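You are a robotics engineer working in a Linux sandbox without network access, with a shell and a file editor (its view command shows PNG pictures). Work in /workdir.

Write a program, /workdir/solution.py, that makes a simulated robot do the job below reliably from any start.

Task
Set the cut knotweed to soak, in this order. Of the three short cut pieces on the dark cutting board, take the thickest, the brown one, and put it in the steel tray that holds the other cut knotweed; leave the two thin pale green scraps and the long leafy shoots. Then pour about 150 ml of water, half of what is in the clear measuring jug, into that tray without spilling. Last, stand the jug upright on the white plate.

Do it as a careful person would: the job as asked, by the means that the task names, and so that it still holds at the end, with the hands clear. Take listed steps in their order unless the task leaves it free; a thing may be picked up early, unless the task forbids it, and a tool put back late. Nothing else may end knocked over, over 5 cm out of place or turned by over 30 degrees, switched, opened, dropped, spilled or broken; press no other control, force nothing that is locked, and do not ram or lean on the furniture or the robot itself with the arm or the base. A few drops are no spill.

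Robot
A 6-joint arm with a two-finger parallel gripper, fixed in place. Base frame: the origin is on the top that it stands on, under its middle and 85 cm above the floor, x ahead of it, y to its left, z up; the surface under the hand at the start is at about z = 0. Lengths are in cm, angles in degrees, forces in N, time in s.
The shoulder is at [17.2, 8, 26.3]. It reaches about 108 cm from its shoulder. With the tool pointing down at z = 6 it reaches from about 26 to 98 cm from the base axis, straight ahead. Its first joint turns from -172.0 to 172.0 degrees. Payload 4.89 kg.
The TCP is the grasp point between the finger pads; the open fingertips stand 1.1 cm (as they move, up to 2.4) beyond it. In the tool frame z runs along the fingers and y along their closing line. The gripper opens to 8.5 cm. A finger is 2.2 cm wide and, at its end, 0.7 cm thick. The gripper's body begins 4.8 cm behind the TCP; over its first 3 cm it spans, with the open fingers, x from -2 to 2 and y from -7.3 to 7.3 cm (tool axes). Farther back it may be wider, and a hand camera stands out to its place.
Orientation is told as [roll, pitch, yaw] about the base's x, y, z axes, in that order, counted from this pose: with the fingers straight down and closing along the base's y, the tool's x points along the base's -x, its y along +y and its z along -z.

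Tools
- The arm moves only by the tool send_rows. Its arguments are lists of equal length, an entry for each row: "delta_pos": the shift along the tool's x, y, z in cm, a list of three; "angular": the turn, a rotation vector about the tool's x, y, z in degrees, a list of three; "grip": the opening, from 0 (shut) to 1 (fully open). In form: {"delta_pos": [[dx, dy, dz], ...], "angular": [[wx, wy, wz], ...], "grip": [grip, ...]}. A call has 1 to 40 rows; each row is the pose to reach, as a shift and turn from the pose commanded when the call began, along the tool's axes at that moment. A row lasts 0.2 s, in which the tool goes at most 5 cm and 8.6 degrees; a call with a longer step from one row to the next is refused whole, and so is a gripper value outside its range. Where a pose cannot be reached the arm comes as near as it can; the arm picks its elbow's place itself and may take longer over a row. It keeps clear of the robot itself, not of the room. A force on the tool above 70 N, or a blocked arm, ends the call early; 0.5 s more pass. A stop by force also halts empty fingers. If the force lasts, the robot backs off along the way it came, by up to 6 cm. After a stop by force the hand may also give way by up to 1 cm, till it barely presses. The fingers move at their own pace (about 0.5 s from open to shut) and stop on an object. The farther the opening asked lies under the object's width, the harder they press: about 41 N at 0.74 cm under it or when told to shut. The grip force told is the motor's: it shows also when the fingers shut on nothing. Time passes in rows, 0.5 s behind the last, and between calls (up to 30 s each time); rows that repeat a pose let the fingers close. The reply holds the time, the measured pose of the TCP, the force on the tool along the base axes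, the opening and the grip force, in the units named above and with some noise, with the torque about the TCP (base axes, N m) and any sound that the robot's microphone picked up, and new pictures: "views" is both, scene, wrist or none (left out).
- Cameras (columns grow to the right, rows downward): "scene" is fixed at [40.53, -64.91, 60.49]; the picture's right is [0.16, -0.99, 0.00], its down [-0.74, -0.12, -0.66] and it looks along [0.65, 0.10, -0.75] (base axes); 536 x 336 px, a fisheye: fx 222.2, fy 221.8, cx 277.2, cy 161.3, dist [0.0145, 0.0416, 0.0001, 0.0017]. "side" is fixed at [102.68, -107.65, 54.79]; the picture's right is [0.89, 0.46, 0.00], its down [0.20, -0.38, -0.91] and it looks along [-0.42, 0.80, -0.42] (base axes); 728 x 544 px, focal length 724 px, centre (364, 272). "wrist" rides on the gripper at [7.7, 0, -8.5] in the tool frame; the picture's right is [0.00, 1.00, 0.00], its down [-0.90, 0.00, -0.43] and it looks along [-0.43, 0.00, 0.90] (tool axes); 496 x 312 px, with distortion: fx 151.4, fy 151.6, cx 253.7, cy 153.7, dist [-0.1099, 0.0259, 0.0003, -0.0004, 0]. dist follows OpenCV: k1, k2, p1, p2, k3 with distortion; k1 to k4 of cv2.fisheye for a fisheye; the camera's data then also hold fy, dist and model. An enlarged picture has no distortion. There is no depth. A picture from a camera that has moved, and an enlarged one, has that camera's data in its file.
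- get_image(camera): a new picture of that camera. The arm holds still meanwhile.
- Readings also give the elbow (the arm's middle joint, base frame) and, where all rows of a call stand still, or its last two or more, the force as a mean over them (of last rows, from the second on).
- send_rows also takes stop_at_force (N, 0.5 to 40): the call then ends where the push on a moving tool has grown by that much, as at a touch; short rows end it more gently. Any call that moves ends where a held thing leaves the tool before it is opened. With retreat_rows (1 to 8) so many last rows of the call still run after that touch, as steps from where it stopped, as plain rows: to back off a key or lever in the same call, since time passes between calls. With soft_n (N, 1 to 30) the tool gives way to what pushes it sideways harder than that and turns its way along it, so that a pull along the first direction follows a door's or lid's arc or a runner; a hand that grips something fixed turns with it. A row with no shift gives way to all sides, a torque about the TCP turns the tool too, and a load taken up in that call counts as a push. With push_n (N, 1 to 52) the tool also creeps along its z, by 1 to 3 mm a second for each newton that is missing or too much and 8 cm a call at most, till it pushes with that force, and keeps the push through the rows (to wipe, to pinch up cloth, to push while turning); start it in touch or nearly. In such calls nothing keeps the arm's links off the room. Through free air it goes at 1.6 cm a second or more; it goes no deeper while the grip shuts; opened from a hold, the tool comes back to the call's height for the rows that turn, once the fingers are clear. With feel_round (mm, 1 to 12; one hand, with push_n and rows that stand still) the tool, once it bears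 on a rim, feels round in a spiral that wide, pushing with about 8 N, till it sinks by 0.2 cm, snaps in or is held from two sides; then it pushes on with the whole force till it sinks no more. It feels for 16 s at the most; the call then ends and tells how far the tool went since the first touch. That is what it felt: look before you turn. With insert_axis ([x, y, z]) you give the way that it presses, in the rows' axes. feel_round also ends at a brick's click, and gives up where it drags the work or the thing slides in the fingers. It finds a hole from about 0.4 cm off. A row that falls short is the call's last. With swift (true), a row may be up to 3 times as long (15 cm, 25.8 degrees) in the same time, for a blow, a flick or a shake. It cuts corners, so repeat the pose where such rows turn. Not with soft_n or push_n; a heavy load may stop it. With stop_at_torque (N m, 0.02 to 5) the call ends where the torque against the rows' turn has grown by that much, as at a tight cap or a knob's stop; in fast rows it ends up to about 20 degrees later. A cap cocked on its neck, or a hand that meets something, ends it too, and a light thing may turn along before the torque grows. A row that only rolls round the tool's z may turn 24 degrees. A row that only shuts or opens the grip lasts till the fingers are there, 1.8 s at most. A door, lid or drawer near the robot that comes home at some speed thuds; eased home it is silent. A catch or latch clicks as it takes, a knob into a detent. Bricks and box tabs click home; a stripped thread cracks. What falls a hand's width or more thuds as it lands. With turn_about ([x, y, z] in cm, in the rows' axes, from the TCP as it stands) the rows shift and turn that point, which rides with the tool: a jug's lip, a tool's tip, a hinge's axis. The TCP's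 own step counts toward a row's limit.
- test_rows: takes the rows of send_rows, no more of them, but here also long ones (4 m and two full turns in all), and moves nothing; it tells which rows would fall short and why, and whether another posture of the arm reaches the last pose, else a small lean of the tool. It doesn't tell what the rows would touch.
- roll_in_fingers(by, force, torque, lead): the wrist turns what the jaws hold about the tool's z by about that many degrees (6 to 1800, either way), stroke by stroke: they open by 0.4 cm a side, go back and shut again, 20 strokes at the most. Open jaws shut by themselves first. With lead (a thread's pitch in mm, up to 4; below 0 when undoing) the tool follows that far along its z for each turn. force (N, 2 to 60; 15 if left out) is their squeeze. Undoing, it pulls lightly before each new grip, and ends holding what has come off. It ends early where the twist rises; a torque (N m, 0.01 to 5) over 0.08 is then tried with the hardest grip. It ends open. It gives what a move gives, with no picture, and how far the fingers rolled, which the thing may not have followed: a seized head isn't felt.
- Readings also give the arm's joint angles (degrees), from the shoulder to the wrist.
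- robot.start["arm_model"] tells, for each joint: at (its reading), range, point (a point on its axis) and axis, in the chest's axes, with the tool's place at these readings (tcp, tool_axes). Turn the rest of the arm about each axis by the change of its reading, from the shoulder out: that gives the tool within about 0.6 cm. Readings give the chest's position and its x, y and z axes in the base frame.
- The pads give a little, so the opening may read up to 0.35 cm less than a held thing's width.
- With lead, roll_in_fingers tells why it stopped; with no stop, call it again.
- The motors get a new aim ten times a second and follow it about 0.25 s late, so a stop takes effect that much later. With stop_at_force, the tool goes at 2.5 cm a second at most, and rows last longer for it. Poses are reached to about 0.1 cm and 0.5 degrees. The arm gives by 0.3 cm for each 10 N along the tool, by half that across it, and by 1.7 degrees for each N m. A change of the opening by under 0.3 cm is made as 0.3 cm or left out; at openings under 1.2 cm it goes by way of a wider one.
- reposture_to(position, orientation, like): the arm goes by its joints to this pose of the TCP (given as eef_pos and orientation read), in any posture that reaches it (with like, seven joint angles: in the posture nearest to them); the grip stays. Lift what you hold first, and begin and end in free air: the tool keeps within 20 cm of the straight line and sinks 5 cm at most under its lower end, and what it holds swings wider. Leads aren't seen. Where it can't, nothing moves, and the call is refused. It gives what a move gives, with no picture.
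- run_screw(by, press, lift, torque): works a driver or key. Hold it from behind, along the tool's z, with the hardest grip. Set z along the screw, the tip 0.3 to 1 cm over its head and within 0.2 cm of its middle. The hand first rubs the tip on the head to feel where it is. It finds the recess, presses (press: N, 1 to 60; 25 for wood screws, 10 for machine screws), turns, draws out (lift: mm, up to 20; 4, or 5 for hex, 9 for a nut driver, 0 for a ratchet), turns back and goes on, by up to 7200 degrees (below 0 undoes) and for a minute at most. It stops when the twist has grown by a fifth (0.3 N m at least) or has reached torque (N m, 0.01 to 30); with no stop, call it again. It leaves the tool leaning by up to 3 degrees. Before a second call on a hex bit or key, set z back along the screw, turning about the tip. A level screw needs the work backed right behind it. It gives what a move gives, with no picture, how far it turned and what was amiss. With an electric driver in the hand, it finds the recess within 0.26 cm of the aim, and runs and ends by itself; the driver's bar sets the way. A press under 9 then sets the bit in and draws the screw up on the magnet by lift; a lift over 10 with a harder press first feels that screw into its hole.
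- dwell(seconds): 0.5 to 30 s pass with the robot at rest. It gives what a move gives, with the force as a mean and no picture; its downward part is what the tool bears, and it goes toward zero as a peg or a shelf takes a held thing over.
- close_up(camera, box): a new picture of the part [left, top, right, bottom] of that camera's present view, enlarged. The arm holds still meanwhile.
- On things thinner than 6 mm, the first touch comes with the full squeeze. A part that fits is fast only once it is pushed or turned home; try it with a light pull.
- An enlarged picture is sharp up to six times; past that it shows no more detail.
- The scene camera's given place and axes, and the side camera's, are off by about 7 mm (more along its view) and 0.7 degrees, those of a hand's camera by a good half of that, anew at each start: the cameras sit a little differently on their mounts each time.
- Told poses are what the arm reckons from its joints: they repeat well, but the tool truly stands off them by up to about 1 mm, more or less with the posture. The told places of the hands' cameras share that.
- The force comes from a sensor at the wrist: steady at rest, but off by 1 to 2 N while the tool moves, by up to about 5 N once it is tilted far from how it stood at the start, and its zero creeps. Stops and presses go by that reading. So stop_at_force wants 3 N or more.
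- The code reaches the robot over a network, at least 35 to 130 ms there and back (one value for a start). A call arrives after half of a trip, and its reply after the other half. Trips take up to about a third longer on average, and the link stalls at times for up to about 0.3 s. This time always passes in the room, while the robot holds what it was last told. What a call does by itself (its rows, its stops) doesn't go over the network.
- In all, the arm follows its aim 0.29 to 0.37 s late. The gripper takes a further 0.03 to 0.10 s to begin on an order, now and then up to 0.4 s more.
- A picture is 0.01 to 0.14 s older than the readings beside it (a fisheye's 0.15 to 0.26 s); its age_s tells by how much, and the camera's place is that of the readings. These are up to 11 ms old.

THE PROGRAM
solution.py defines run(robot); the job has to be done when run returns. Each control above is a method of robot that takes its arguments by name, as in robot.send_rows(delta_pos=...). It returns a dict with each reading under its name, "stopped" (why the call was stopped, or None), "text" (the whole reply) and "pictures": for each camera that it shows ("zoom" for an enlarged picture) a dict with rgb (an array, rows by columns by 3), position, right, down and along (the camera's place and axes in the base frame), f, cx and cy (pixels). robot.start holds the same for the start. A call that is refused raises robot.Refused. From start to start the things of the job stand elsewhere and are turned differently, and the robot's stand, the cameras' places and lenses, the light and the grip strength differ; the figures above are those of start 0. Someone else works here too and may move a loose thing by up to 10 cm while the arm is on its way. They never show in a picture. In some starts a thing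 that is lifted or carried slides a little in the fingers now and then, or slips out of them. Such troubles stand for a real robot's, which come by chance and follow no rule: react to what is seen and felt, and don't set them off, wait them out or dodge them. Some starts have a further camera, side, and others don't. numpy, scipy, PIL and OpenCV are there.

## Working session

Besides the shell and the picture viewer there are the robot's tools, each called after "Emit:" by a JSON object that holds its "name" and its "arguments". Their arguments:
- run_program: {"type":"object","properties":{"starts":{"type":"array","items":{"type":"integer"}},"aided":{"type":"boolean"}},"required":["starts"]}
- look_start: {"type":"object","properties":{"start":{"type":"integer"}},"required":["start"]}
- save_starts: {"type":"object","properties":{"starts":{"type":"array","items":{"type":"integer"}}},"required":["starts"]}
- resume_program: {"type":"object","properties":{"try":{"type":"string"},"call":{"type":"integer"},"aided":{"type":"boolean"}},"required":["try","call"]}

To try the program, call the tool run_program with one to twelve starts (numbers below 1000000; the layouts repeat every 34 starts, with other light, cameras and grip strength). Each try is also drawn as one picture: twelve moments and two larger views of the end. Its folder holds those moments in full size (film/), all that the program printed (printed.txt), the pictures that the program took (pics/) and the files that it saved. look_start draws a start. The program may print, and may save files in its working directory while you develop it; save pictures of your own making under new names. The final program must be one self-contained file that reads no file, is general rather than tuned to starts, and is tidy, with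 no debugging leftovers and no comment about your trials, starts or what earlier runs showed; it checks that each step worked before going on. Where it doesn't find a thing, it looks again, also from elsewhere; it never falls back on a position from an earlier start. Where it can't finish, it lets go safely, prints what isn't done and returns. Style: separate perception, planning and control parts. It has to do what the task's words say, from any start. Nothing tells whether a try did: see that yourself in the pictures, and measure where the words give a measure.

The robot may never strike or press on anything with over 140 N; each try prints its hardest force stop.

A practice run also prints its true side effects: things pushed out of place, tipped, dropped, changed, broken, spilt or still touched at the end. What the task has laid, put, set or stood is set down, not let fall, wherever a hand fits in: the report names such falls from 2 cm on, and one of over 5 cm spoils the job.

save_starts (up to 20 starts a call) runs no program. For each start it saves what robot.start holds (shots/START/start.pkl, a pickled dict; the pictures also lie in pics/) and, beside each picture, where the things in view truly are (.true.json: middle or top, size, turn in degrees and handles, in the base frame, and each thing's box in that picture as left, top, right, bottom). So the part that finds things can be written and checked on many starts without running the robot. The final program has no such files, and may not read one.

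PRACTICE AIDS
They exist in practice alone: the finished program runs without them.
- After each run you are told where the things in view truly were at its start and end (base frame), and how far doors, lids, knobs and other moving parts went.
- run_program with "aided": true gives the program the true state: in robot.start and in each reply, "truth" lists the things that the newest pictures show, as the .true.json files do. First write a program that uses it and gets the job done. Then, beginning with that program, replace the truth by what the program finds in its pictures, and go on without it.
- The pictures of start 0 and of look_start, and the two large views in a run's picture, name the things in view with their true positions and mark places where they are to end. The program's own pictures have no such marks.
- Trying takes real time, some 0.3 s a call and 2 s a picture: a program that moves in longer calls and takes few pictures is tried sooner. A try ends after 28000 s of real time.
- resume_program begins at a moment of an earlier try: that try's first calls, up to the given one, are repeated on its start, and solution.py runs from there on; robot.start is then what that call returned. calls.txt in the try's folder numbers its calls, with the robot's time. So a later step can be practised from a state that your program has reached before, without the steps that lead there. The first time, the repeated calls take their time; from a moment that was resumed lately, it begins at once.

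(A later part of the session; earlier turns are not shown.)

```bash
cd /workdir && ls && wc -l src/*.py src_v1/*.py dev/*.py && cat src/a_geometry.py src/c_kin.py
```

```text
dev
mk.sh
mont.py
pics
runs
shots
solution.py
src
src_v1
start0
tools_list.py
v
   157 src/a_geometry.py
    89 src/b1_calib.py
   111 src/b2_edges.py
   175 src/b3_jug.py
   220 src/b4_things.py
   137 src/c_kin.py
   199 src/c_plan.py
   117 src/d_control.py
   343 src/e_job.py
   152 src_v1/a_geometry.py
    89 src_v1/b1_calib.py
   111 src_v1/b2_edges.py
   175 src_v1/b3_jug.py
   220 src_v1/b4_things.py
   103 src_v1/c_kin.py
   142 src_v1/c_plan.py
   117 src_v1/d_control.py
   343 src_v1/e_job.py
    86 dev/base.py
    57 dev/collect1.py
    60 dev/collect2.py
    37 dev/dv.py
    51 dev/exp_b.py
    41 dev/exp_c.py
    40 dev/fitjug0.py
    46 dev/hook.py
    21 dev/p1.py
     6 dev/p2.py
    48 dev/p3.py
    51 dev/p4.py
    21 dev/plan_all.py
    13 dev/room.py
    10 dev/sl.py
    12 dev/t0.py
    10 dev/t_cal.py
    14 dev/t_cal2.py
    21 dev/t_find.py
    22 dev/t_jug.py
  3667 total
"""Set cut knotweed to soak: piece into the tray, half the water after it, jug onto the plate.

Parts: geometry, perception (hand camera only), planning, control, and the job itself.
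Lengths are in cm, angles in degrees, volumes in ml.
"""
import cv2
import numpy as np
from scipy import ndimage
from scipy.optimize import least_squares
from scipy.spatial import cKDTree
from scipy.spatial.transform import Rotation

# ======================================================================================
# Geometry
# ======================================================================================

UP = np.array([0.0, 0.0, 1.0])
TOOL_DOWN = np.diag([-1.0, 1.0, -1.0])
CAMERA_IN_TOOL = np.array([7.7, 0.0, -8.5])


def heading(angle):
    """The level unit vector at this angle from the base's x."""
    a = np.radians(angle)
    return np.array([np.cos(a), np.sin(a), 0.0])


def bearing(vector):
    return float(np.degrees(np.arctan2(vector[1], vector[0])))


def wrap(angle):
    return (angle + 180.0) % 360.0 - 180.0


def turn(axis, angle):
    axis = np.asarray(axis, float)
    return from_rotvec(angle * axis / np.linalg.norm(axis))


def from_rotvec(degrees):
    return Rotation.from_rotvec(np.radians(degrees)).as_matrix()


def to_rotvec(matrix):
    return np.degrees(Rotation.from_matrix(matrix).as_rotvec())


def tool_down(yaw):
    """Fingers straight down; the camera stands out against heading(yaw)."""
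    return turn(UP, yaw) @ TOOL_DOWN


def at_height(point, z):
    return np.array([point[0], point[1], z], float)


def gap(a, b):
    """Level distance between two points."""
    return float(np.hypot(a[0] - b[0], a[1] - b[1]))


def circle(radius, z, count=120):
    a = np.linspace(0, 2 * np.pi, count, endpoint=False)
    return np.stack([radius * np.cos(a), radius * np.sin(a), np.full(count, float(z))], 1)


class View:
    """A picture of the hand camera. `mount` corrects the told pose: shift and turn, camera axes."""

    def __init__(self, picture, mount=None, opening=8.5):
        # The upper edge of the gripper in the picture: |x| / depth against y / depth.
        inner, tips = 0.27 * opening / 8.5, 0.012 * opening - 0.005
        self.gripper_outline = ([0.0, inner, inner + 0.01, inner + 0.29, inner + 0.63, 2.0],
                                [0.58, 0.58, tips, tips, 0.36, 1.2])
        self.rgb = np.asarray(picture["rgb"], np.float32)
        self.height, self.width = self.rgb.shape[:2]
        self.focal = np.array([picture["f"], picture.get("fy", picture["f"])], float)
        self.centre = np.array([picture["cx"], picture["cy"]], float) - 0.5
        self.dist = np.asarray(picture.get("dist", np.zeros(5)), float)
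        told = np.array([picture["right"], picture["down"], picture["along"]], float).T
        self.told_axes = Rotation.from_matrix(told).as_matrix()
        self.told_position = np.asarray(picture["position"], float)
        self.set_mount(np.zeros(6) if mount is None else mount)

    def set_mount(self, mount):
        self.position = self.told_position + self.told_axes @ mount[:3]
        self.axes = self.told_axes @ from_rotvec(mount[3:6])

    def in_frame(self, pose):
        """Makes the view take points in the frame of this pose, and returns it."""
        self.position, self.axes = (self.position - pose[0]) @ pose[1], pose[1].T @ self.axes
        return self

    def project(self, points):
        local = (np.asarray(points, float) - self.position) @ self.axes
        depth = np.maximum(local[..., 2], 1e-3)
        x, y = local[..., 0] / depth, local[..., 1] / depth
        k1, k2, p1, p2 = self.dist[:4]
        r2 = x * x + y * y
        gain = 1 + k1 * r2 + k2 * r2 * r2
        bent = np.stack([x * gain + 2 * p1 * x * y + p2 * (r2 + 2 * x * x),
                         y * gain + p1 * (r2 + 2 * y * y) + 2 * p2 * x * y], -1)
        return np.clip(bent * self.focal + self.centre, -1e4, 1e4)

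    def rays(self, pixels):
        bent = (np.asarray(pixels, float).reshape(-1, 2) - self.centre) / self.focal
        x, y = bent.T.copy()
        k1, k2, p1, p2 = self.dist[:4]
        for _ in range(25 if self.dist.any() else 0):
            r2 = x * x + y * y
            gain = 1 + k1 * r2 + k2 * r2 * r2
            x, y = ((bent[:, 0] - 2 * p1 * x * y - p2 * (r2 + 2 * x * x)) / gain,
                    (bent[:, 1] - p1 * (r2 + 2 * y * y) - 2 * p2 * x * y) / gain)
        rays = np.stack([x, y, np.ones_like(x)], 1) @ self.axes.T
        return rays / np.linalg.norm(rays, axis=1, keepdims=True)

    def on_plane(self, pixels, z):
        rays = self.rays(pixels)
        return self.position + rays * ((z - self.position[2]) / rays[:, 2])[:, None]

    def clear(self, points):
        """Whether these points lie in the picture and aren't behind the gripper."""
        local = (np.asarray(points, float) - self.position) @ self.axes
        depth = np.maximum(local[..., 2], 1e-3)
        x, y = np.abs(local[..., 0] / depth), local[..., 1] / depth
        pixels = self.project(points)
        inside = ((pixels[..., 0] > 1) & (pixels[..., 0] < self.width - 2)
                  & (pixels[..., 1] > 1) & (pixels[..., 1] < self.height - 2))
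        return inside & (local[..., 2] > 0) & (y < np.interp(x, *self.gripper_outline))

    def sample(self, image, points):
        """Values of an image of this view at these points; `points` has two leading axes."""
        pixels = self.project(points).astype(np.float32)
        return cv2.remap(image, pixels[..., 0], pixels[..., 1], cv2.INTER_LINEAR,
                         borderMode=cv2.BORDER_REPLICATE)


class Map:
    """A view redrawn from above on a level plane: columns along x, rows along y."""

    def __init__(self, view, centre, half, z, scale):
        self.scale, self.z = scale, z
        self.origin = np.asarray(centre[:2], float) - half
        steps = np.arange(int(2 * half * scale) + 1)
        self.points = self.point(np.stack(np.meshgrid(steps, steps), -1))
        self.rgb = view.sample(view.rgb, self.points)
        self.seen = view.clear(self.points)

    def point(self, pixels):
        xy = self.origin + np.asarray(pixels, float) / self.scale
        return np.concatenate([xy, np.full(xy.shape[:-1] + (1,), float(self.z))], -1)

    def pixel(self, points):
        return (np.asarray(points, float)[..., :2] - self.origin) * self.scale


# ======================================================================================
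# Planning
# ======================================================================================

ARM_AXIS = np.array([6.0, 0.0, 26.3])   # on the first joint's axis, at the shoulder's height
UPPER_ARM, FOREARM, WRIST_OFFSET, WRIST_LINK, TOOL_LENGTH = 42.5, 39.2, 13.4, 10.0, 24.2
JOINT_LIMITS = np.array([[-165, 165], [-90, 107], [8, 158], [-60, 265], [-162, 157], [-168, 168]])
WRIST_TURNOVER = np.array([-45.0, 25.0, 90.0, 70.0, 15.0, 0.0])   # high up in free air
TRAVEL_HEIGHT = 22.0


def is_level(axes):
    """A level tool is used with the wrist turned over, which keeps the forearm off the counter."""
    return axes[2, 2] > -0.3


def solve_arm(position, axes):
    """Joint angles for this tool pose, elbow up, and the reach that is left (below 0: too far)."""
    along, sign = axes[:, 2], -1 if is_level(axes) else 1
    wrist = position - TOOL_LENGTH * along - ARM_AXIS
    radius = max(np.hypot(wrist[0], wrist[1]), WRIST_OFFSET)
    q1 = bearing(wrist) - np.degrees(np.arcsin(WRIST_OFFSET / radius))
    ahead, side = heading(q1), heading(q1 + 90)
    link = sign * np.cross(along, side)
    link /= max(np.linalg.norm(link), 1e-9)
    joint = wrist - WRIST_LINK * link
    out, up = joint @ ahead, joint[2]
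    span = np.hypot(out, up)
    bend = np.arccos(np.clip((span ** 2 - UPPER_ARM ** 2 - FOREARM ** 2)
                             / (2 * UPPER_ARM * FOREARM), -1, 1))
    lift = np.arctan2(out, up) - np.arctan2(FOREARM * np.sin(bend),
                                            UPPER_ARM + FOREARM * np.cos(bend))
    pitch = np.arctan2(-link[2], link @ ahead)
    swing = sign * np.arccos(np.clip(along @ side, -1, 1))
    roll = np.arctan2(np.cross(-link, axes[:, 0]) @ along, -link @ axes[:, 0])
    angles = np.r_[q1, np.degrees([lift, bend, lift + bend - pitch, swing, roll])]
    return angles, UPPER_ARM + FOREARM - span


def tool_pose_of(angles):
    q1, lift, bend, q4, swing, roll = angles
    ahead, side = heading(q1), heading(q1 + 90)
    link = turn(side, lift + bend - q4) @ ahead
    along = turn(link, -swing) @ side
    across = turn(along, roll) @ -link
    wrist = (ARM_AXIS + UPPER_ARM * turn(side, lift) @ UP + FOREARM * turn(side, lift + bend) @ UP
             + WRIST_LINK * link + WRIST_OFFSET * side)
    return wrist + TOOL_LENGTH * along, np.stack([across, np.cross(along, across), along], 1)


def reachable(position, axes, spare=1.0):
    angles, left = solve_arm(position, axes)
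    wrist = position - TOOL_LENGTH * axes[:, 2]
    return bool(left > spare and min(gap(wrist, ARM_AXIS), gap(position, ARM_AXIS)) > 24
                and abs(angles[4]) > 23
                and np.all((angles > JOINT_LIMITS[:, 0]) & (angles < JOINT_LIMITS[:, 1])))


def yaw_and_lean(position, axes):
    """Split a pose into a yaw, on the branch that the last joint can reach, and a lean."""
    axis = np.cross(-UP, axes[:, 2])
    size = np.linalg.norm(axis)
    lean = axis / max(size, 1e-9) * np.degrees(np.arctan2(size, -axes[2, 2]))
    yaw = bearing(-(from_rotvec(-lean) @ axes)[:, 0])
    angles, _ = solve_arm(position, axes)
    branch = angles[0] - angles[5] + (180 if is_level(axes) else 0)
    yaw = branch + wrap(yaw - branch)
    return yaw, turn(UP, -yaw) @ lean


def path_between(start, end, step, turn_step, ease=False, pivot=np.zeros(3)):
    """Poses, one a row; `pivot` (tool axes) goes straight, and the lean rides with the yaw."""
    (yaw0, lean0), (yaw1, lean1) = yaw_and_lean(*start), yaw_and_lean(*end)
    first, last = start[0] + start[1] @ pivot, end[0] + end[1] @ pivot
    rows = max(np.linalg.norm(last - first) / step,
               np.hypot(yaw1 - yaw0, np.linalg.norm(lean1 - lean0)) * 1.15 / turn_step)
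    count = max(1, int(np.ceil(rows * (np.pi / 2 if ease else 1))))
    shares = np.arange(1, count + 1) / count
    path = []
    for s in (1 - np.cos(np.pi * shares)) / 2 if ease else shares:
        lean = from_rotvec(lean0 + s * (lean1 - lean0))
        axes = turn(UP, yaw0 + s * (yaw1 - yaw0)) @ lean @ TOOL_DOWN
        path.append((first + s * (last - first) - axes @ pivot, axes))
    return path


def path_by_joints(first, last):
    """Poses, one a row, along which all joints turn evenly from the first angles to the last."""
    poses = [tool_pose_of(angles) for angles in np.linspace(first, last, 21)]
    rows = max(max(np.linalg.norm(b[0] - a[0]) / 4.2, np.linalg.norm(to_rotvec(a[1].T @ b[1])) / 7.5)
               for a, b in zip(poses, poses[1:]))
    path = [tool_pose_of(angles) for angles in np.linspace(first, last, int(20 * rows) + 2)[1:]]
    return path + path[-1:]


def raised(pose, height):
    return pose[0] + height * UP, pose[1]


def backed(pose, distance):
    return pose[0] - distance * pose[1][:, 2], pose[1]


def above(pose, height=TRAVEL_HEIGHT):
    """The pose, raised as near to this height as the arm's reach allows."""
    lifts = np.arange(height - pose[0][2], 2.5, -1.0)
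    return raised(pose, next((lift for lift in lifts if reachable(*raised(pose, lift), 0.5)), 0.0))


def route(start, goal):
    """Poses to go through from one pose to another, as high as the way needs."""
    height = min(TRAVEL_HEIGHT, max(start[0][2], goal[0][2]))
    if gap(start[0], goal[0]) > 12:
        height = TRAVEL_HEIGHT
    first, last = above(start, height), above(goal, height)
    path = path_between(first, last, 4.0, 8.0)
    if is_level(goal[1]) or all(reachable(*pose, 0.0) for pose in path[:-1]):
        return [first, last, goal]
    middle = path[len(path) // 2]
    out = np.clip(gap(middle[0], ARM_AXIS), 48.0, 78.0) * heading(bearing(middle[0] - ARM_AXIS))
    detour = at_height(ARM_AXIS + out, TRAVEL_HEIGHT + 2), tool_down(yaw_and_lean(*middle)[0])
    return [first, detour, last, goal]


def view_pose(target, azimuth, slant, distance):
    """A pose in easy reach with the camera about at this azimuth and `slant` off the vertical."""
    changes = grid([0, 8, 16, 24], around(0, 60, 20), [0, 10, 20]).tolist()
    for more_slant, swing, more_lean in sorted(changes, key=lambda c: c[0] + 0.8 * abs(c[1]) + c[2]):
        side, angle = heading(azimuth + swing), min(slant + more_slant, 50)
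        tilt = np.cross(UP, side)
        axes = turn(tilt, angle - 10 + more_lean) @ tool_down(azimuth + swing + 180)
        position = target + distance * turn(tilt, angle) @ UP - axes @ CAMERA_IN_TOOL
        if reachable(position, axes) and solve_arm(position, axes)[0][2] < 135:
            return position, axes
    return None
```

```bash
cd /workdir && cat src/c_plan.py src/d_control.py
```

```text
def front_of(board):
    """The azimuth of the board's long edge that is nearer to the robot."""
    return min((board.yaw + 90, board.yaw - 90), key=lambda a: gap(board.centre + heading(a), ARM_AXIS))


FINGERTIP = 2.35     # how far the nearly shut fingertips stand beyond the TCP
PIECE_GRIP = 0.5     # the piece's middle is held so far behind the fingertips


def piece_grasp(piece, near_yaw):
    """Fingers down across the piece, the hand turned as little as can be."""
    position = piece.centre + (FINGERTIP - PIECE_GRIP) * UP
    yaws = sorted((piece.yaw, piece.yaw + 180), key=lambda yaw: abs(wrap(yaw - near_yaw)))
    return next(((position, tool_down(yaw)) for yaw in yaws if reachable(position, tool_down(yaw))), None)


def piece_place(tray, contents, near_yaw):
    """The tool pose that lays the piece on a free, low part of the tray's floor, along its slope."""
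    spots = grid(around(0, 5.0, 0.5), around(0, 3.5, 0.5))
    beyond = np.abs(spots[:, None] - contents[None, :, :2]) - [2.4, Piece.length / 2]
    room = np.linalg.norm(np.maximum(beyond, 0), axis=-1).min(1, initial=2.0)
    x, y = spots[np.argmax(room - spots @ tray.axes[2, :2] - 0.02 * np.abs(spots[:, 0]))]
    position = tray.floor_point(x, y) + tray.axes[:, 2] * (Piece.thickness / 2 + FINGERTIP - PIECE_GRIP)
    quarter = min((90, -90), key=lambda q: abs(wrap(tray.pose[2] + q - near_yaw)))
    return position, tray.axes @ tool_down(quarter)


CARRY_HEIGHT = 8.0   # of the jug's foot, over the shoots and the tray
STANDOFF = 6.0       # a level hand this far back from its grasp is clear of the handle


def handle_grasp(foot, yaw):
    """A level hand with one finger through the handle and the jug's body to its right."""
    along = heading(yaw - 90)
    axes = turn(along, -1.5) @ np.stack([UP, np.cross(along, UP), along], 1)
    return foot + 9.6 * heading(yaw) + 10.2 * UP, axes


def handle_view(grasp):
    return raised(backed(grasp, 12.0), 4.0)


def ahead_of(board, points):
    """How far these points lie before the board's front edge."""
    return (points - board.centre) @ heading(front_of(board)) - Board.width / 2


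def level_hand_fits(pose, board):
    """Whether a level hand can come to this pose and leave it, low over known free ground only."""
    body = grid([0.0], [-5.0, 5.0], np.linspace(2.0, -TOOL_LENGTH - STANDOFF - 6.0, 9))
    points = pose[0] + body @ pose[1].T
    ahead = ahead_of(board, points)
    nearer = np.linalg.norm((points - ARM_AXIS)[:, :2], axis=1) < gap(board.centre, ARM_AXIS)
    by_the_board = (nearer | (board.outside(points) < 14.0)) & (ahead > -Board.width / 2 - 4.0)
    poses = (pose, backed(pose, STANDOFF), raised(pose, CARRY_HEIGHT), raised(backed(pose, STANDOFF), 12))
    return bool(np.all((ahead > 0) | by_the_board)) and all(reachable(*each) for each in poses)


def handle_in_reach(foot, yaw, board, errors=(0,)):
    grasps = [handle_grasp(foot, yaw + error) for error in errors]
    return all(level_hand_fits(grasp, board) and reachable(*handle_view(grasp)) for grasp in grasps)


def standing_yaw(foot, board):
    """A direction of the handle, well among those with which the jug can be stood here, or None."""
    outward = bearing(foot - ARM_AXIS)
    yaws = [yaw for yaw in around(outward + 90, 80, 4) if level_hand_fits(handle_grasp(foot, yaw), board)]
    return yaws[len(yaws) // 2] if yaws else None


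def rim_grasp(foot, azimuth, lean, side):
    """A pinch on the wall at this azimuth, the hand leaning along the wall."""
    out, z = heading(azimuth), Jug.height - 1.7
    axes = turn(np.cross(UP, out), 3.5) @ turn(out, lean) @ tool_down(azimuth + side)
    return foot + (Jug.radius(z) - Jug.wall / 2) * out + z * UP, axes


def can_take(grasp, lift):
    return reachable(*grasp, spare=1.5) and reachable(*raised(grasp, lift))


def free_standing_places(jug, board, plate):
    """Places on the counter before the board, each with the lift that the jug needs on its way."""
    farthest = max(ahead_of(board, jug.foot), ahead_of(board, plate) - 5.0, 12.0)
    places = at_height(jug.foot, 0.0) + grid(around(0, 50, 2.0), around(0, 50, 2.0), [0.0])
    ahead = ahead_of(board, places)
    for place in places[(ahead >= 8.5) & (ahead <= farthest + 1e-6)]:
        way = np.linspace(jug.foot, place, 25)
        to_plate = np.linalg.norm((way - plate)[:, :2], axis=1) - Plate.radius
        room = np.minimum(to_plate, board.outside(way)) - Jug.foot_radius
        if room[-1] > 2.0 and gap(place, ARM_AXIS) <= gap(jug.foot, ARM_AXIS):
            yield place, 1.5 if room.min() > 1.0 else 3.5


def plan_shift(jug, board, plate):
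    """How to bring the jug's handle into reach: the rim pinch, the lift, the new place, the turn."""
    pinches = []
    for offset, lean, quarter in grid(np.r_[-130:-49:10, 50:131:10], around(0, 40, 5), [90, -90]):
        grasp = rim_grasp(jug.foot, jug.yaw + offset, lean, quarter)
        if can_take(grasp, 7.0):
            pinches.append((0.5 * abs(lean) + 0.1 * abs(abs(offset) - 85), grasp))
    pinches.sort(key=lambda pinch: pinch[0])
    goals = [(gap(place, jug.foot) + 0.1 * abs(angle) + 5 * lift, lift, place, angle)
             for place, lift in free_standing_places(jug, board, plate) for angle in around(0, 180, 15)
             if abs(wrap(jug.yaw + angle - bearing(place - ARM_AXIS) - 80)) < 45]
    goals.sort(key=lambda goal: goal[0])
    for _, lift, place, angle in goals[:1500]:
        if not handle_in_reach(place, jug.yaw + angle, board, (-10, 10)):
            continue
        for _, grasp in pinches[:12]:
            steps = [Hold(grasp, jug).upright(place, jug.yaw + a) for a in np.linspace(0, angle, 7)]
            swing = yaw_and_lean(*steps[-1])[0] - yaw_and_lean(*grasp)[0]
            if abs(swing - angle) < 1 and all(can_take(step, 7.0) for step in steps):
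                return grasp, lift, place, angle
    return None


class Hold:
    """How the jug sits in the hand: turns places of the jug into tool poses."""

    def __init__(self, pose, jug):
        self.foot = pose[1].T @ (jug.foot - pose[0])
        self.axes = pose[1].T @ jug.axes

    def tool_pose(self, place, jug_axes, point=np.zeros(3)):
        """The tool pose that has the jug turned to `jug_axes` and this point of it at `place`."""
        axes = jug_axes @ self.axes.T
        return place - axes @ (self.foot + self.axes @ point), axes

    def upright(self, foot, yaw):
        return self.tool_pose(foot, turn(UP, yaw))

    def jug_at(self, pose):
        foot = pose[0] + pose[1] @ self.foot
        lean_x, lean_y, yaw = Rotation.from_matrix(pose[1] @ self.axes).as_euler("xyz", degrees=True)
        return Jug([foot[0], foot[1], yaw, Jug.floor, foot[2], lean_x, lean_y])


LIP = np.array([-Jug.rim_radius - Jug.spout_reach, 0.0, Jug.height])
WEIR = np.array([-6.40, 0.0, Jug.height])    # the flow dies when the water has sunk to this point


def tilt_to_keep(volume):
    """The tilt at which the jug holds just this much."""
    cells = grid(around(0, 6, 0.2), around(0, 6, 0.2), np.arange(Jug.floor + 0.05, Jug.height, 0.1))
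    cells = cells[np.hypot(cells[:, 0], cells[:, 1]) < Jug.radius(cells[:, 2]) - Jug.wall]
    tilts = np.arange(85.0, 20.0, -1.0)
    kept = [0.004 * np.sum((cells - WEIR) @ [np.sin(a), 0, np.cos(a)] < 0) for a in np.radians(tilts)]
    return float(np.interp(volume, kept, tilts))


def pour_pose(hold, tray, yaw, tilt):
    """The tool pose with the lip over the tray's middle and the foot just clear of the tray."""
    a = np.radians(tilt)
    foot_below_lip = Jug.height * np.cos(a) + (LIP[0] + Jug.foot_radius) * np.sin(a)
    height = max(np.interp(tilt, [0, 45], [CARRY_HEIGHT, 6.5]) + foot_below_lip, 8.5)
    return hold.tool_pose(at_height(tray.centre + heading(yaw), height),
                          turn(UP, yaw) @ turn([0, 1, 0], -tilt), LIP)


def pour_yaw(hold, tray, board):
    """The handle's direction for pouring, as nearly along the tray as the wrist easily allows."""
    for swing in range(0, 90, 5):
        yaw = front_of(board) - 90 - swing
        poses = [pour_pose(hold, tray, yaw, tilt) for tilt in (0, 40, 80)]
        if all(reachable(*pose) and abs(solve_arm(*pose)[0][4]) > 40 for pose in poses):
            return yaw
    return None


def can_carry(hold, *stops):
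    """Whether the upright jug can be carried straight through these stops, each a foot and a yaw."""
    poses = [hold.upright(*stop) for stop in stops]
    return all(reachable(*pose, 0.5) for start, end in zip(poses, poses[1:])
               for pose in path_between(start, end, 5.0, 10.0, pivot=hold.foot))


def outlook(hold, camera, outline, start, goal, board):
    """The stop on the jug's way from which the hand camera sees most of an outline, or None."""
    middle, farthest = outline.mean(0), max(ahead_of(board, start[0]), ahead_of(board, goal[0]), 12.0)
    options = []
    for swing, back, aside in grid(around(0, 30, 10), np.arange(6, 43, 6.0), around(0, 24, 6.0)):
        yaw = goal[1] + swing
        foot = at_height(middle - back * heading(yaw - 90) + aside * heading(yaw), goal[0][2])
        pose = hold.upright(foot, yaw)
        ahead = ahead_of(board, np.array([foot, backed(pose, TOOL_LENGTH)[0]]))
        if ahead[0] > farthest + 2.0 or ahead.min() < -Board.width:
            continue
        points = (outline - pose[0]) @ pose[1]
        through_jug = camera.project(points)[:, 0] > camera.centre[0]
        seen = np.mean(camera.clear(points) * np.where(through_jug, 0.7, 1.0))
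        detour = gap(start[0], foot) + gap(foot, goal[0]) + 0.2 * abs(swing)
        options.append((seen - 0.005 * detour, (foot, yaw)))
    options.sort(key=lambda option: -option[0])
    return next((stop for _, stop in options if can_carry(hold, start, stop, goal)), None)




# ======================================================================================
# Control
# ======================================================================================

FULL_OPENING = 8.5
OUT_OF_REACH = "a pose is out of reach"


class Trouble(Exception):
    """A step didn't work."""


class OutOfReach(Trouble):
    """The arm fell short of a pose."""


class Arm:
    """Moves the tool by poses in the base frame, and takes pictures with the hand camera."""

    def __init__(self, robot):
        self.robot = robot
        self.grip = min(robot.start["opening"] / FULL_OPENING, 1.0)
        self.mount = np.zeros(6)
        self.take_reading(robot.start)
        self.first_pose, self.first_view = self.pose, View(robot.start["pictures"]["wrist"])

    def take_reading(self, reading):
        self.reading = reading
        self.opening = reading["opening"]
        axes = Rotation.from_euler("xyz", reading["orientation"], degrees=True).as_matrix() @ TOOL_DOWN
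        self.pose = (np.array(reading["eef_pos"], float), axes)

    @property
    def yaw(self):
        return bearing(-self.pose[1][:, 0])

    @staticmethod
    def rows(start, path):
        """The first poses of a path that fit into one call, as its shifts and turns."""
        position, axes = start
        turns = [to_rotvec(axes.T @ row[1]) for row in path[:CHUNK[0]]]
        count = next((k for k, angles in enumerate(turns) if np.linalg.norm(angles) > 165), len(turns))
        return {"delta_pos": [(axes.T @ (row[0] - position)).tolist() for row in path[:count]],
                "angular": [angles.tolist() for angles in turns[:count]]}

    def follow(self, path, grips=None, **options):
        """Goes through these poses, one a row. Returns why it was stopped, or None."""
        grips = [self.grip] * len(path) if grips is None else [float(grip) for grip in grips]
        start = self.pose
        while path:
            rows = self.rows(start, path)
            count = len(rows["angular"])
            self.take_reading(self.robot.send_rows(**rows, grip=grips[:count], **options))
            self.grip = grips[count - 1]
            after_rows(self)
            if self.reading["stopped"]:
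                return self.reading["stopped"]
            if "out of reach" in self.reading["text"]:
                note(self.reading['text'][:400])
                return OUT_OF_REACH
            start, path, grips = path[count - 1], path[count:], grips[count:]
        return None

    def move(self, pose, step=4.0, turn_step=8.0, opening=None, **shape):
        path = path_between(self.pose, pose, step, turn_step, **shape) + [pose]
        stopped = self.follow(path, None if opening is None else [opening / FULL_OPENING] * len(path))
        if stopped:
            raise (OutOfReach if stopped == OUT_OF_REACH else Trouble)(f"the arm was stopped: {stopped}")

    def travel(self, pose):
        """Goes to a pose with an empty, open hand, above everything on the counter."""
        for leg in route(self.pose, pose):
            self.move(leg, opening=None if gap(leg[0], self.pose[0]) < 0.5 else FULL_OPENING)

    def feel_to(self, pose, step, force=3.0):
        """Goes slowly toward a pose. Returns whether it touched something on the way."""
        return bool(self.follow(path_between(self.pose, pose, step, 2.0), stop_at_force=force))

    def set_opening(self, *openings):
        """Takes the fingers through these openings, one a row, and lets them settle."""
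        grips = [np.clip(opening / FULL_OPENING, 0, 1) for opening in openings + openings[-1:] * 2]
        self.follow([self.pose] * len(grips), grips)

    def load(self):
        """The downward force on the tool at rest."""
        self.take_reading(self.robot.dwell(seconds=0.6))
        return -self.reading["mean force"][2]

    def look(self):
        picture = self.robot.get_image(camera="wrist")["pictures"]["wrist"]
        return View(picture, self.mount, self.opening)

    def look_closely(self, target, radius):
        """An enlarged picture that shows at least `radius` around the target."""
        view, (position, axes) = self.first_view, self.first_pose
        target = position + axes @ self.pose[1].T @ (target - self.pose[0])
        size = np.array([view.width, view.height])
        share = np.clip(2 * view.focal[1] * radius / np.linalg.norm(target - view.position) / view.height,
                        0.17, 0.99)
        half = share * size / 2
        middle = np.clip(view.project(target), half, size - half)
        box = [int(edge) for edge in (*(middle - half), *(middle + half))]
        picture = self.robot.close_up(camera="wrist", box=box)["pictures"]["zoom"]
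        return View(picture, self.mount, self.opening)

    def look_from(self, target, azimuth, slant, distance, radius=None):
        """Goes to a viewpoint and takes a picture, enlarged if a radius is given."""
        pose = view_pose(target, azimuth, slant, distance)
        if pose is None:
            return None
        try:
            self.travel(pose)
        except OutOfReach:
            pass    # the camera's pose is known wherever it came to rest
        return self.look() if radius is None else self.look_closely(target, radius)
```

```bash
cd /workdir && cat src/e_job.py dev/hook.py mk.sh
```

```text
# ======================================================================================
# The job
# ======================================================================================

ASKED_VOLUME = 150.0
PIECE_CARRY_HEIGHT = 9.0    # of the TCP: the piece just clears the shoots and the tray's rim
JUG_HOVER = 7.0


def in_reach(points):
    distance = np.linalg.norm((points - ARM_AXIS)[..., :2], axis=-1)
    return (distance > 32) & (distance < 120)


class Job:
    def __init__(self, arm):
        self.arm = arm
        self.board = self.tray = self.contents = self.plate = None
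        self.hold = None        # how the jug sits in the hand, while it is held
        self.jug_home = None    # the jug as it stood when it was last taken
        self.has_piece = False

    # ---- looking -----------------------------------------------------------------------

    def survey(self):
        """Finds the board and the tray, and from these views how the hand camera truly sits."""
        for direction in (-15, -40, 0, -65, -15):
            aim = 62 * heading(direction)
            overview = self.arm.look_from(aim, 225, 15, 42)
            board = overview and find_board([overview], aim, 50)
            if not board:
                continue
            front = front_of(board)
            behind = board.centre - 18 * heading(front)
            views = [self.arm.look_from(board.centre, front, 10, 32, 19),
                     self.arm.look_from(board.centre, front - 90, 35, 32, 17),
                     self.arm.look_from(behind, front - 90, 15, 27, 15),
                     self.arm.look_from(board.centre, front - 180, 10, 30, 17),
                     self.arm.look_from(behind, front, 15, 27, 15)]
            views = [view for view in views if view] + [overview]
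            mount = calibrate_mount(views, board.centre - 5 * heading(front))
            note('mount',mount)
            if mount is None:
                continue
            self.arm.mount = mount
            for view in views:
                view.set_mount(mount)
            self.board = find_board([views[0], overview], board.centre, 32)
            if self.board:
                if not self.take_tray_from([views[-2], views[2]], behind):
                    self.locate_tray(behind)
                return
        raise Trouble("the cutting board was not found")

    def take_tray_from(self, views, aim):
        guesses = find_outline(views[0], Tray.rim + 4 * UP, aim, 28, np.arange(-90, 90, 3.0), 3)
        tray = fit_tray([Edges(view) for view in views], guesses)
        contents = tray_contents(views[0], tray) if tray else []
        if len(contents) < 50:
            return False
        self.tray, self.contents = tray, contents
        return True

    def locate_tray(self, aim):
        front = front_of(self.board)
        for shift in (0, 12, -12):
            target = at_height(aim, 3.0) + shift * heading(front + 90)
            views = [self.arm.look_from(target, front - 90, 15, 32, 22),
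                     self.arm.look_from(target, front, 15, 32, 22)]
            if all(views) and self.take_tray_from(views[::-1], target):
                return
        raise Trouble("the steel tray was not found")

    def piece_in(self, view, centre, half):
        """The thick piece outside the tray, on the board or on the counter beside it."""
        def allowed(points):
            return (self.board.outside(points) < 12) & ~self.tray.covers(points, 0.3)

        piece = find_piece(view, centre, half, Board.top + Piece.thickness / 2, allowed)
        if piece and self.board.outside(piece.centre) > 0.3:
            piece = find_piece(view, piece.centre, 6, Piece.thickness / 2, allowed)
        return piece

    def locate_piece(self):
        front = front_of(self.board)
        for swing, slant, distance, radius in ((0, 10, 32, 21), (-90, 20, 36, 26), (-180, 10, 34, 24)):
            view = self.arm.look_from(self.board.centre, front + swing, slant, distance, radius)
            piece = view and self.piece_in(view, self.board.centre, 36)
            if piece:
                return piece
        return None

    def look_along_counter(self, more=False):
        """Views of the counter before the board, and the middle of what they show."""
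        front = front_of(self.board)
        middle, along = at_height(self.board.centre, 0) + 28 * heading(front), heading(front + 90)
        stops = ((-20, 15), (10, 30), (40, 30)) if more else ((5, 15), (33, 15))
        views = [self.arm.look_from(middle + shift * along, front, slant, 42) for shift, slant in stops]
        return [view for view in views if view], middle + 20 * along

    def floor_under(self, point):
        if self.plate is not None and gap(point, self.plate) < 5.0:
            return Plate.floor
        return Board.top if self.board.outside(point) == 0 else 0.0

    def look_at_jug(self, guess):
        toward_robot, target = bearing(ARM_AXIS - guess), at_height(guess, 1.0)
        views = [self.arm.look_from(target, toward_robot + swing, slant, 33, 13.5)
                 for swing, slant in ((40, 45), (-40, 45), (0, 30))]
        edges = [Edges(view) for view in views if view]
        return fit_jug(edges, guess, 3.0, self.floor_under(guess)) if len(edges) > 1 else None

    def locate_jug(self, guess=None):
        """The jug, looked for first where it should be and then all along the counter."""
        jug = None if guess is None else self.look_at_jug(guess)
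        if jug:
            return jug
        for more in (False, False, True):
            views, middle = self.look_along_counter(more)
            plate = find_plate(views, middle, 60)
            self.plate = self.plate if plate is None else plate
            for guess in spot_water(views, middle, 60, in_reach, 3 if more else 1):
                jug = self.look_at_jug(guess)
                if jug and self.plate is not None:
                    return jug
        raise Trouble("the jug or the plate was not found")

    # ---- the piece ---------------------------------------------------------------------

    def holds_piece(self):
        self.has_piece = 0.95 < self.arm.opening < 2.0
        return self.has_piece

    def pick_piece(self, piece):
        """Comes down on the piece, following it if it is moved. Returns whether it is held."""
        arm = self.arm
        for _ in range(4):
            grasp = piece_grasp(piece, arm.yaw)
            if grasp is None:
                raise Trouble("the piece is out of reach")
            arm.travel(raised(grasp, 7.0))
            seen = self.piece_in(arm.look_closely(piece.centre, 7.0), piece.centre, 8)
            if seen is None:
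                return False
            settled = gap(seen.centre, piece.centre) < 1.0 and abs(wrap(2 * (seen.yaw - piece.yaw))) < 30
            piece = seen
            if settled:
                break
        grasp = piece_grasp(piece, arm.yaw)
        arm.move(raised(grasp, 2.5), opening=2.7)
        if not arm.feel_to(grasp, 0.3, 4.0):
            arm.set_opening(2.0, 1.4, 0.6)
        note('gripped',arm.opening,arm.reading['grip_force'])
        if self.holds_piece():
            return True
        arm.set_opening(2.7)
        arm.move(raised(arm.pose, 6.0))
        return False

    def lay_piece(self):
        """Carries the held piece low to the tray and lays it down. Returns where, or None."""
        arm = self.arm
        origin = arm.pose
        place = piece_place(self.tray, self.contents, front_of(self.board) + 180)
        note('place',self.tray.local(place[0]),len(self.contents))
        above = (at_height(place[0], PIECE_CARRY_HEIGHT), place[1])
        try:
            arm.move(raised(origin, 1.5), step=1.0)
            if not self.holds_piece():
                return None
            arm.move((at_height(origin[0], PIECE_CARRY_HEIGHT), origin[1]), step=2.0)
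            arm.move(above, step=3.0, ease=True)
        except Trouble:
            if self.holds_piece():
                raise
        if not self.holds_piece():
            return None
        if not tray_stayed(arm.look(), self.tray):
            arm.move((at_height(origin[0], PIECE_CARRY_HEIGHT), origin[1]), step=3.0, ease=True)
            self.set_piece_down(origin)
            self.locate_tray(self.tray.centre)
            return None
        self.set_piece_down(place)
        return place[0]

    def set_piece_down(self, pose):
        arm = self.arm
        arm.follow(path_between(arm.pose, raised(pose, 1.2), 1.5, 4.0))
        touched = arm.feel_to(raised(pose, -0.6), 0.12)
        note('piece down',touched,arm.pose[0]-pose[0],arm.opening,arm.reading['ft_force'])
        arm.set_opening(1.6, 2.0, 2.6)
        self.has_piece = False
        arm.move(raised(arm.pose, 7.0), step=2.0)

    def piece_is_in_tray(self):
        """Whether a thick piece lies in the tray where there was none before."""
        view = self.arm.look_from(self.tray.centre, front_of(self.board), 15, 27, 15)

        def allowed(points):
            local = self.tray.local(points)[..., :2]
            nearest = cKDTree(self.contents).query(local)[0]
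            return self.tray.covers(points, -1.0) & (nearest > 0.6)

        height = self.tray.floor_point(0, 0)[2] + Piece.thickness / 2
        return find_piece(view, self.tray.centre, 14, height, allowed) is not None

    def put_piece_in_tray(self):
        for _ in range(6):
            piece = self.locate_piece()
            if piece is None:
                if self.piece_is_in_tray():
                    return
                raise Trouble("the thick piece was not found")
            if self.pick_piece(piece) and self.lay_piece() is not None and self.piece_is_in_tray():
                return
        raise Trouble("the thick piece could not be carried to the tray")

    # ---- the jug -----------------------------------------------------------------------

    def grip_jug(self, jug, grasp, wide, width):
        """Comes down with the fingers `wide` apart and shuts them. Returns whether they hold it."""
        arm = self.arm
        arm.travel(raised(grasp, JUG_HOVER))
        if not jug_stayed(arm.look(), jug):
            return False
        arm.move(raised(grasp, JUG_HOVER - 1.5), opening=wide)
        if not arm.feel_to(grasp, 0.4, 4.0):
            arm.set_opening(*np.arange(wide, max(width - 0.5, 1.2), -0.4), 0.0, 0.0)
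            note('jug gripped',arm.opening,arm.reading['grip_force'],arm.reading['ft_force'],arm.pose[0]-grasp[0])
            if abs(arm.opening - width) < 0.5:
                self.hold, self.jug_home = Hold(arm.pose, jug), jug
                self.held_width, self.wide = arm.opening, wide
                return True
        arm.set_opening(wide)
        arm.move(raised(arm.pose, JUG_HOVER), step=1.5)
        return False

    def carry_jug(self, foot, yaw, step=2.0):
        self.arm.move(self.hold.upright(foot, yaw), step, 5.0, ease=True, pivot=self.hold.foot)

    def set_jug_down(self, foot, yaw):
        """Lowers the jug till it stands, lets go and draws the hand out upward."""
        arm = self.arm
        touched = arm.feel_to(self.hold.upright(foot - 1.5 * UP, yaw), 0.16)
        note('jug down',touched,self.hold.jug_at(arm.pose).foot-foot,arm.opening,arm.reading['ft_force'])
        arm.set_opening(*np.linspace(self.held_width + 0.3, self.wide, 4))
        self.hold = None
        arm.move(raised(arm.pose, JUG_HOVER), step=1.5)

    def shift_jug(self, jug):
        """Takes the jug by its rim to where its handle is in reach. Returns where it should stand."""
        plan = plan_shift(jug, self.board, self.plate)
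        if plan is None:
            raise Trouble("the jug is out of reach")
        grasp, lift, place, angle = plan
        note('shift',lift,place-jug.foot,angle,'lean',np.linalg.norm(yaw_and_lean(*grasp)[1]))
        if not self.grip_jug(jug, grasp, 3.0, 0.3):
            return jug.foot
        self.carry_jug(jug.foot + lift * UP, jug.yaw, 0.7)
        probe(self,'rim lifted')
        self.carry_jug(at_height(place, jug.foot[2] + lift), jug.yaw, 1.5)
        self.carry_jug(at_height(place, jug.foot[2] + lift), jug.yaw + angle)
        probe(self,'rim turned')
        self.set_jug_down(place, jug.yaw + angle)
        return place

    def take_jug(self, guess=None):
        """Ends with the jug held by its handle, a little above where it stood."""
        for _ in range(7):
            jug = self.locate_jug(guess)
            guess = jug.foot
            grasp = handle_grasp(jug.foot, jug.yaw)
            if not can_take(grasp, 10.0):
                guess = self.shift_jug(jug)
            elif self.grip_jug(jug, grasp, 6.9, 4.85):
                self.check_hold()
                self.carry_jug(jug.foot + 3.0 * UP, jug.yaw, 0.7)
                return jug
        raise Trouble("the jug could not be gripped")

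    def check_hold(self):
        """Looks at how the jug sits in the hand now. Returns it as seen, or None, and the view."""
        arm = self.arm
        view = arm.look()
        expected = self.hold.jug_at(arm.pose)
        probe(self,'check')
        return None, view

    def pour_down_to(self, volume, present):
        arm, yaw = self.arm, pour_yaw(self.tray, self.board)
        first, last = tilt_to_keep(present) - 4.0, tilt_to_keep(volume)
        note('pour',present,volume,first,last)

        def tip(tilts):
            stopped = arm.follow([pour_pose(self.hold, self.tray, yaw, tilt) for tilt in tilts])
            if stopped:
                raise Trouble(f"the pour was stopped: {stopped}")

        tip(np.linspace(0, first, 24)[1:])
        tip(np.r_[np.arange(first, last, 0.35), last])
        probe(self,'tipped')
        arm.take_reading(arm.robot.dwell(seconds=4.0))
        probe(self,'tipped')
        tip(np.r_[last - 1, np.linspace(last - 3, 0, 20), 0])

    def pour_water(self):
        jug = self.take_jug()
        self.check_hold()
        self.keep = jug.water - (ASKED_VOLUME + jug.water / 2) / 2
        yaw = pour_yaw(self.tray, self.board)
        before_board = at_height(self.board.centre, CARRY_HEIGHT) + Board.width / 2 * heading(front_of(self.board))
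        self.carry_jug(at_height(jug.foot, CARRY_HEIGHT), jug.yaw)
        self.carry_jug(before_board, jug.yaw)
        self.carry_jug(before_board, yaw)
        self.check_hold()
        self.carry_jug(self.hold.jug_at(pour_pose(self.hold, self.tray, yaw, 0.0)).foot, yaw)
        held, view = self.check_hold()
        tray_stayed(view, self.tray)
        self.pour_down_to(self.keep, jug.water)
        self.check_hold()

    def stand_jug_on_plate(self):
        arm = self.arm
        yaw = self.hold.jug_at(arm.pose).yaw
        for height in (CARRY_HEIGHT, 4.0):
            yaw = standing_yaw(self.hold, self.plate, yaw)
            self.carry_jug(at_height(self.plate, height), yaw)
            held, view = self.check_hold()
            plate = find_plate([view], self.plate, 24)
            self.plate = self.plate if plate is None else plate
        self.carry_jug(at_height(self.plate, Plate.floor + 2.2), yaw, 1.0)
        self.set_jug_down(at_height(self.plate, Plate.floor), yaw)
        jug = self.look_at_jug(self.plate)


def run(robot):
    job = Job(Arm(robot))
    job.survey()
    job.put_piece_in_tray()
    job.pour_water()
    job.stand_jug_on_plate()


import pickle,traceback
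np.set_printoptions(precision=2,suppress=True,linewidth=200)
LOG=[]; NOTES=[]; STATE={'t':0,'n':0}
def _f(x):
    if isinstance(x,(float,np.floating)): return '%.2f'%x
    return "("+" ".join(_f(y) for y in x)+")" if isinstance(x,(list,tuple)) else str(x)
def note(*a): NOTES.append('[%d %.0f] '%(STATE['n'],STATE['t'])+' '.join(_f(x) for x in a))
def _truth(r,name):
    T=r.get('truth') or []; T=T['things'] if isinstance(T,dict) else T
    return next((t for t in T if t['name']==name),None)
def probe(job,name,held=None):
    arm=job.arm
    if 'truth' not in arm.robot.start: return
    t=_truth(arm.robot.get_image(camera='wrist'),'measuring jug') if name!='check' else _truth(LOG[-1],'measuring jug')
    LOG[-1]['hold']=(job.hold.jug_at(arm.pose).pose,name,arm.pose)
    if not t: return
    for j,n in((job.hold.jug_at(arm.pose),'exp'),(held,'fit')):
        if j: note('  ',name,j.axes.T@(np.array(t['centre'])-j.foot-j.axes@[1.35,0,7.27]),'tilt',t['tilt'],'vs',np.degrees(np.arccos(j.axes[2,2])),'yaw',wrap(t['yaw']-j.yaw),'open',arm.opening)
CHUNK=[40]; JOB=[]; FINE=True
def after_rows(arm):
    job=JOB[0] if JOB else None
    held=job is not None and job.hold is not None
    CHUNK[0]=10 if held and FINE else 40
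    if held and FINE: probe(job,'f z%.0f'%job.hold.jug_at(arm.pose).foot[2]); LOG[-1]['pic']=LOG[-1]['pic'] if STATE['n']%3==0 else None
_init=Job.__init__
def _i(s,a): _init(s,a); JOB.append(s)
Job.__init__=_i
class Proxy:
    def __init__(s,r): s.r=r; s.start=r.start; s.Refused=r.Refused; s.last=r.start
    def __getattr__(s,n):
        def f(**k):
            r=getattr(s.r,n)(**k); STATE['n']+=1
            if 'time_s' in r: STATE['t']=r['time_s']; s.last=r
            if r.get('stopped') and 'as much as was asked' not in r['stopped']: note('STOP',r['stopped'][:110])
            if n in('get_image','close_up'):
                LOG.append(dict(name=str(STATE['n']),pic=list(r['pictures'].values())[0],truth=r.get('truth'),last={q:s.last[q] for q in('eef_pos','orientation','opening','time_s')}))
            return r
        return f
_run=run
def run(robot):
    try: _run(Proxy(robot))
    except Exception: note(traceback.format_exc()); print('CRASH',traceback.format_exc()[-300:])
    open('notes.txt','w').write('\n'.join(NOTES)+'\n')
    pickle.dump(LOG,open('log.pkl','wb'))
cd /workdir; cat src/*.py dev/hook.py > solution.py; python3 -c "import ast;ast.parse(open(\"solution.py\").read())"
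```

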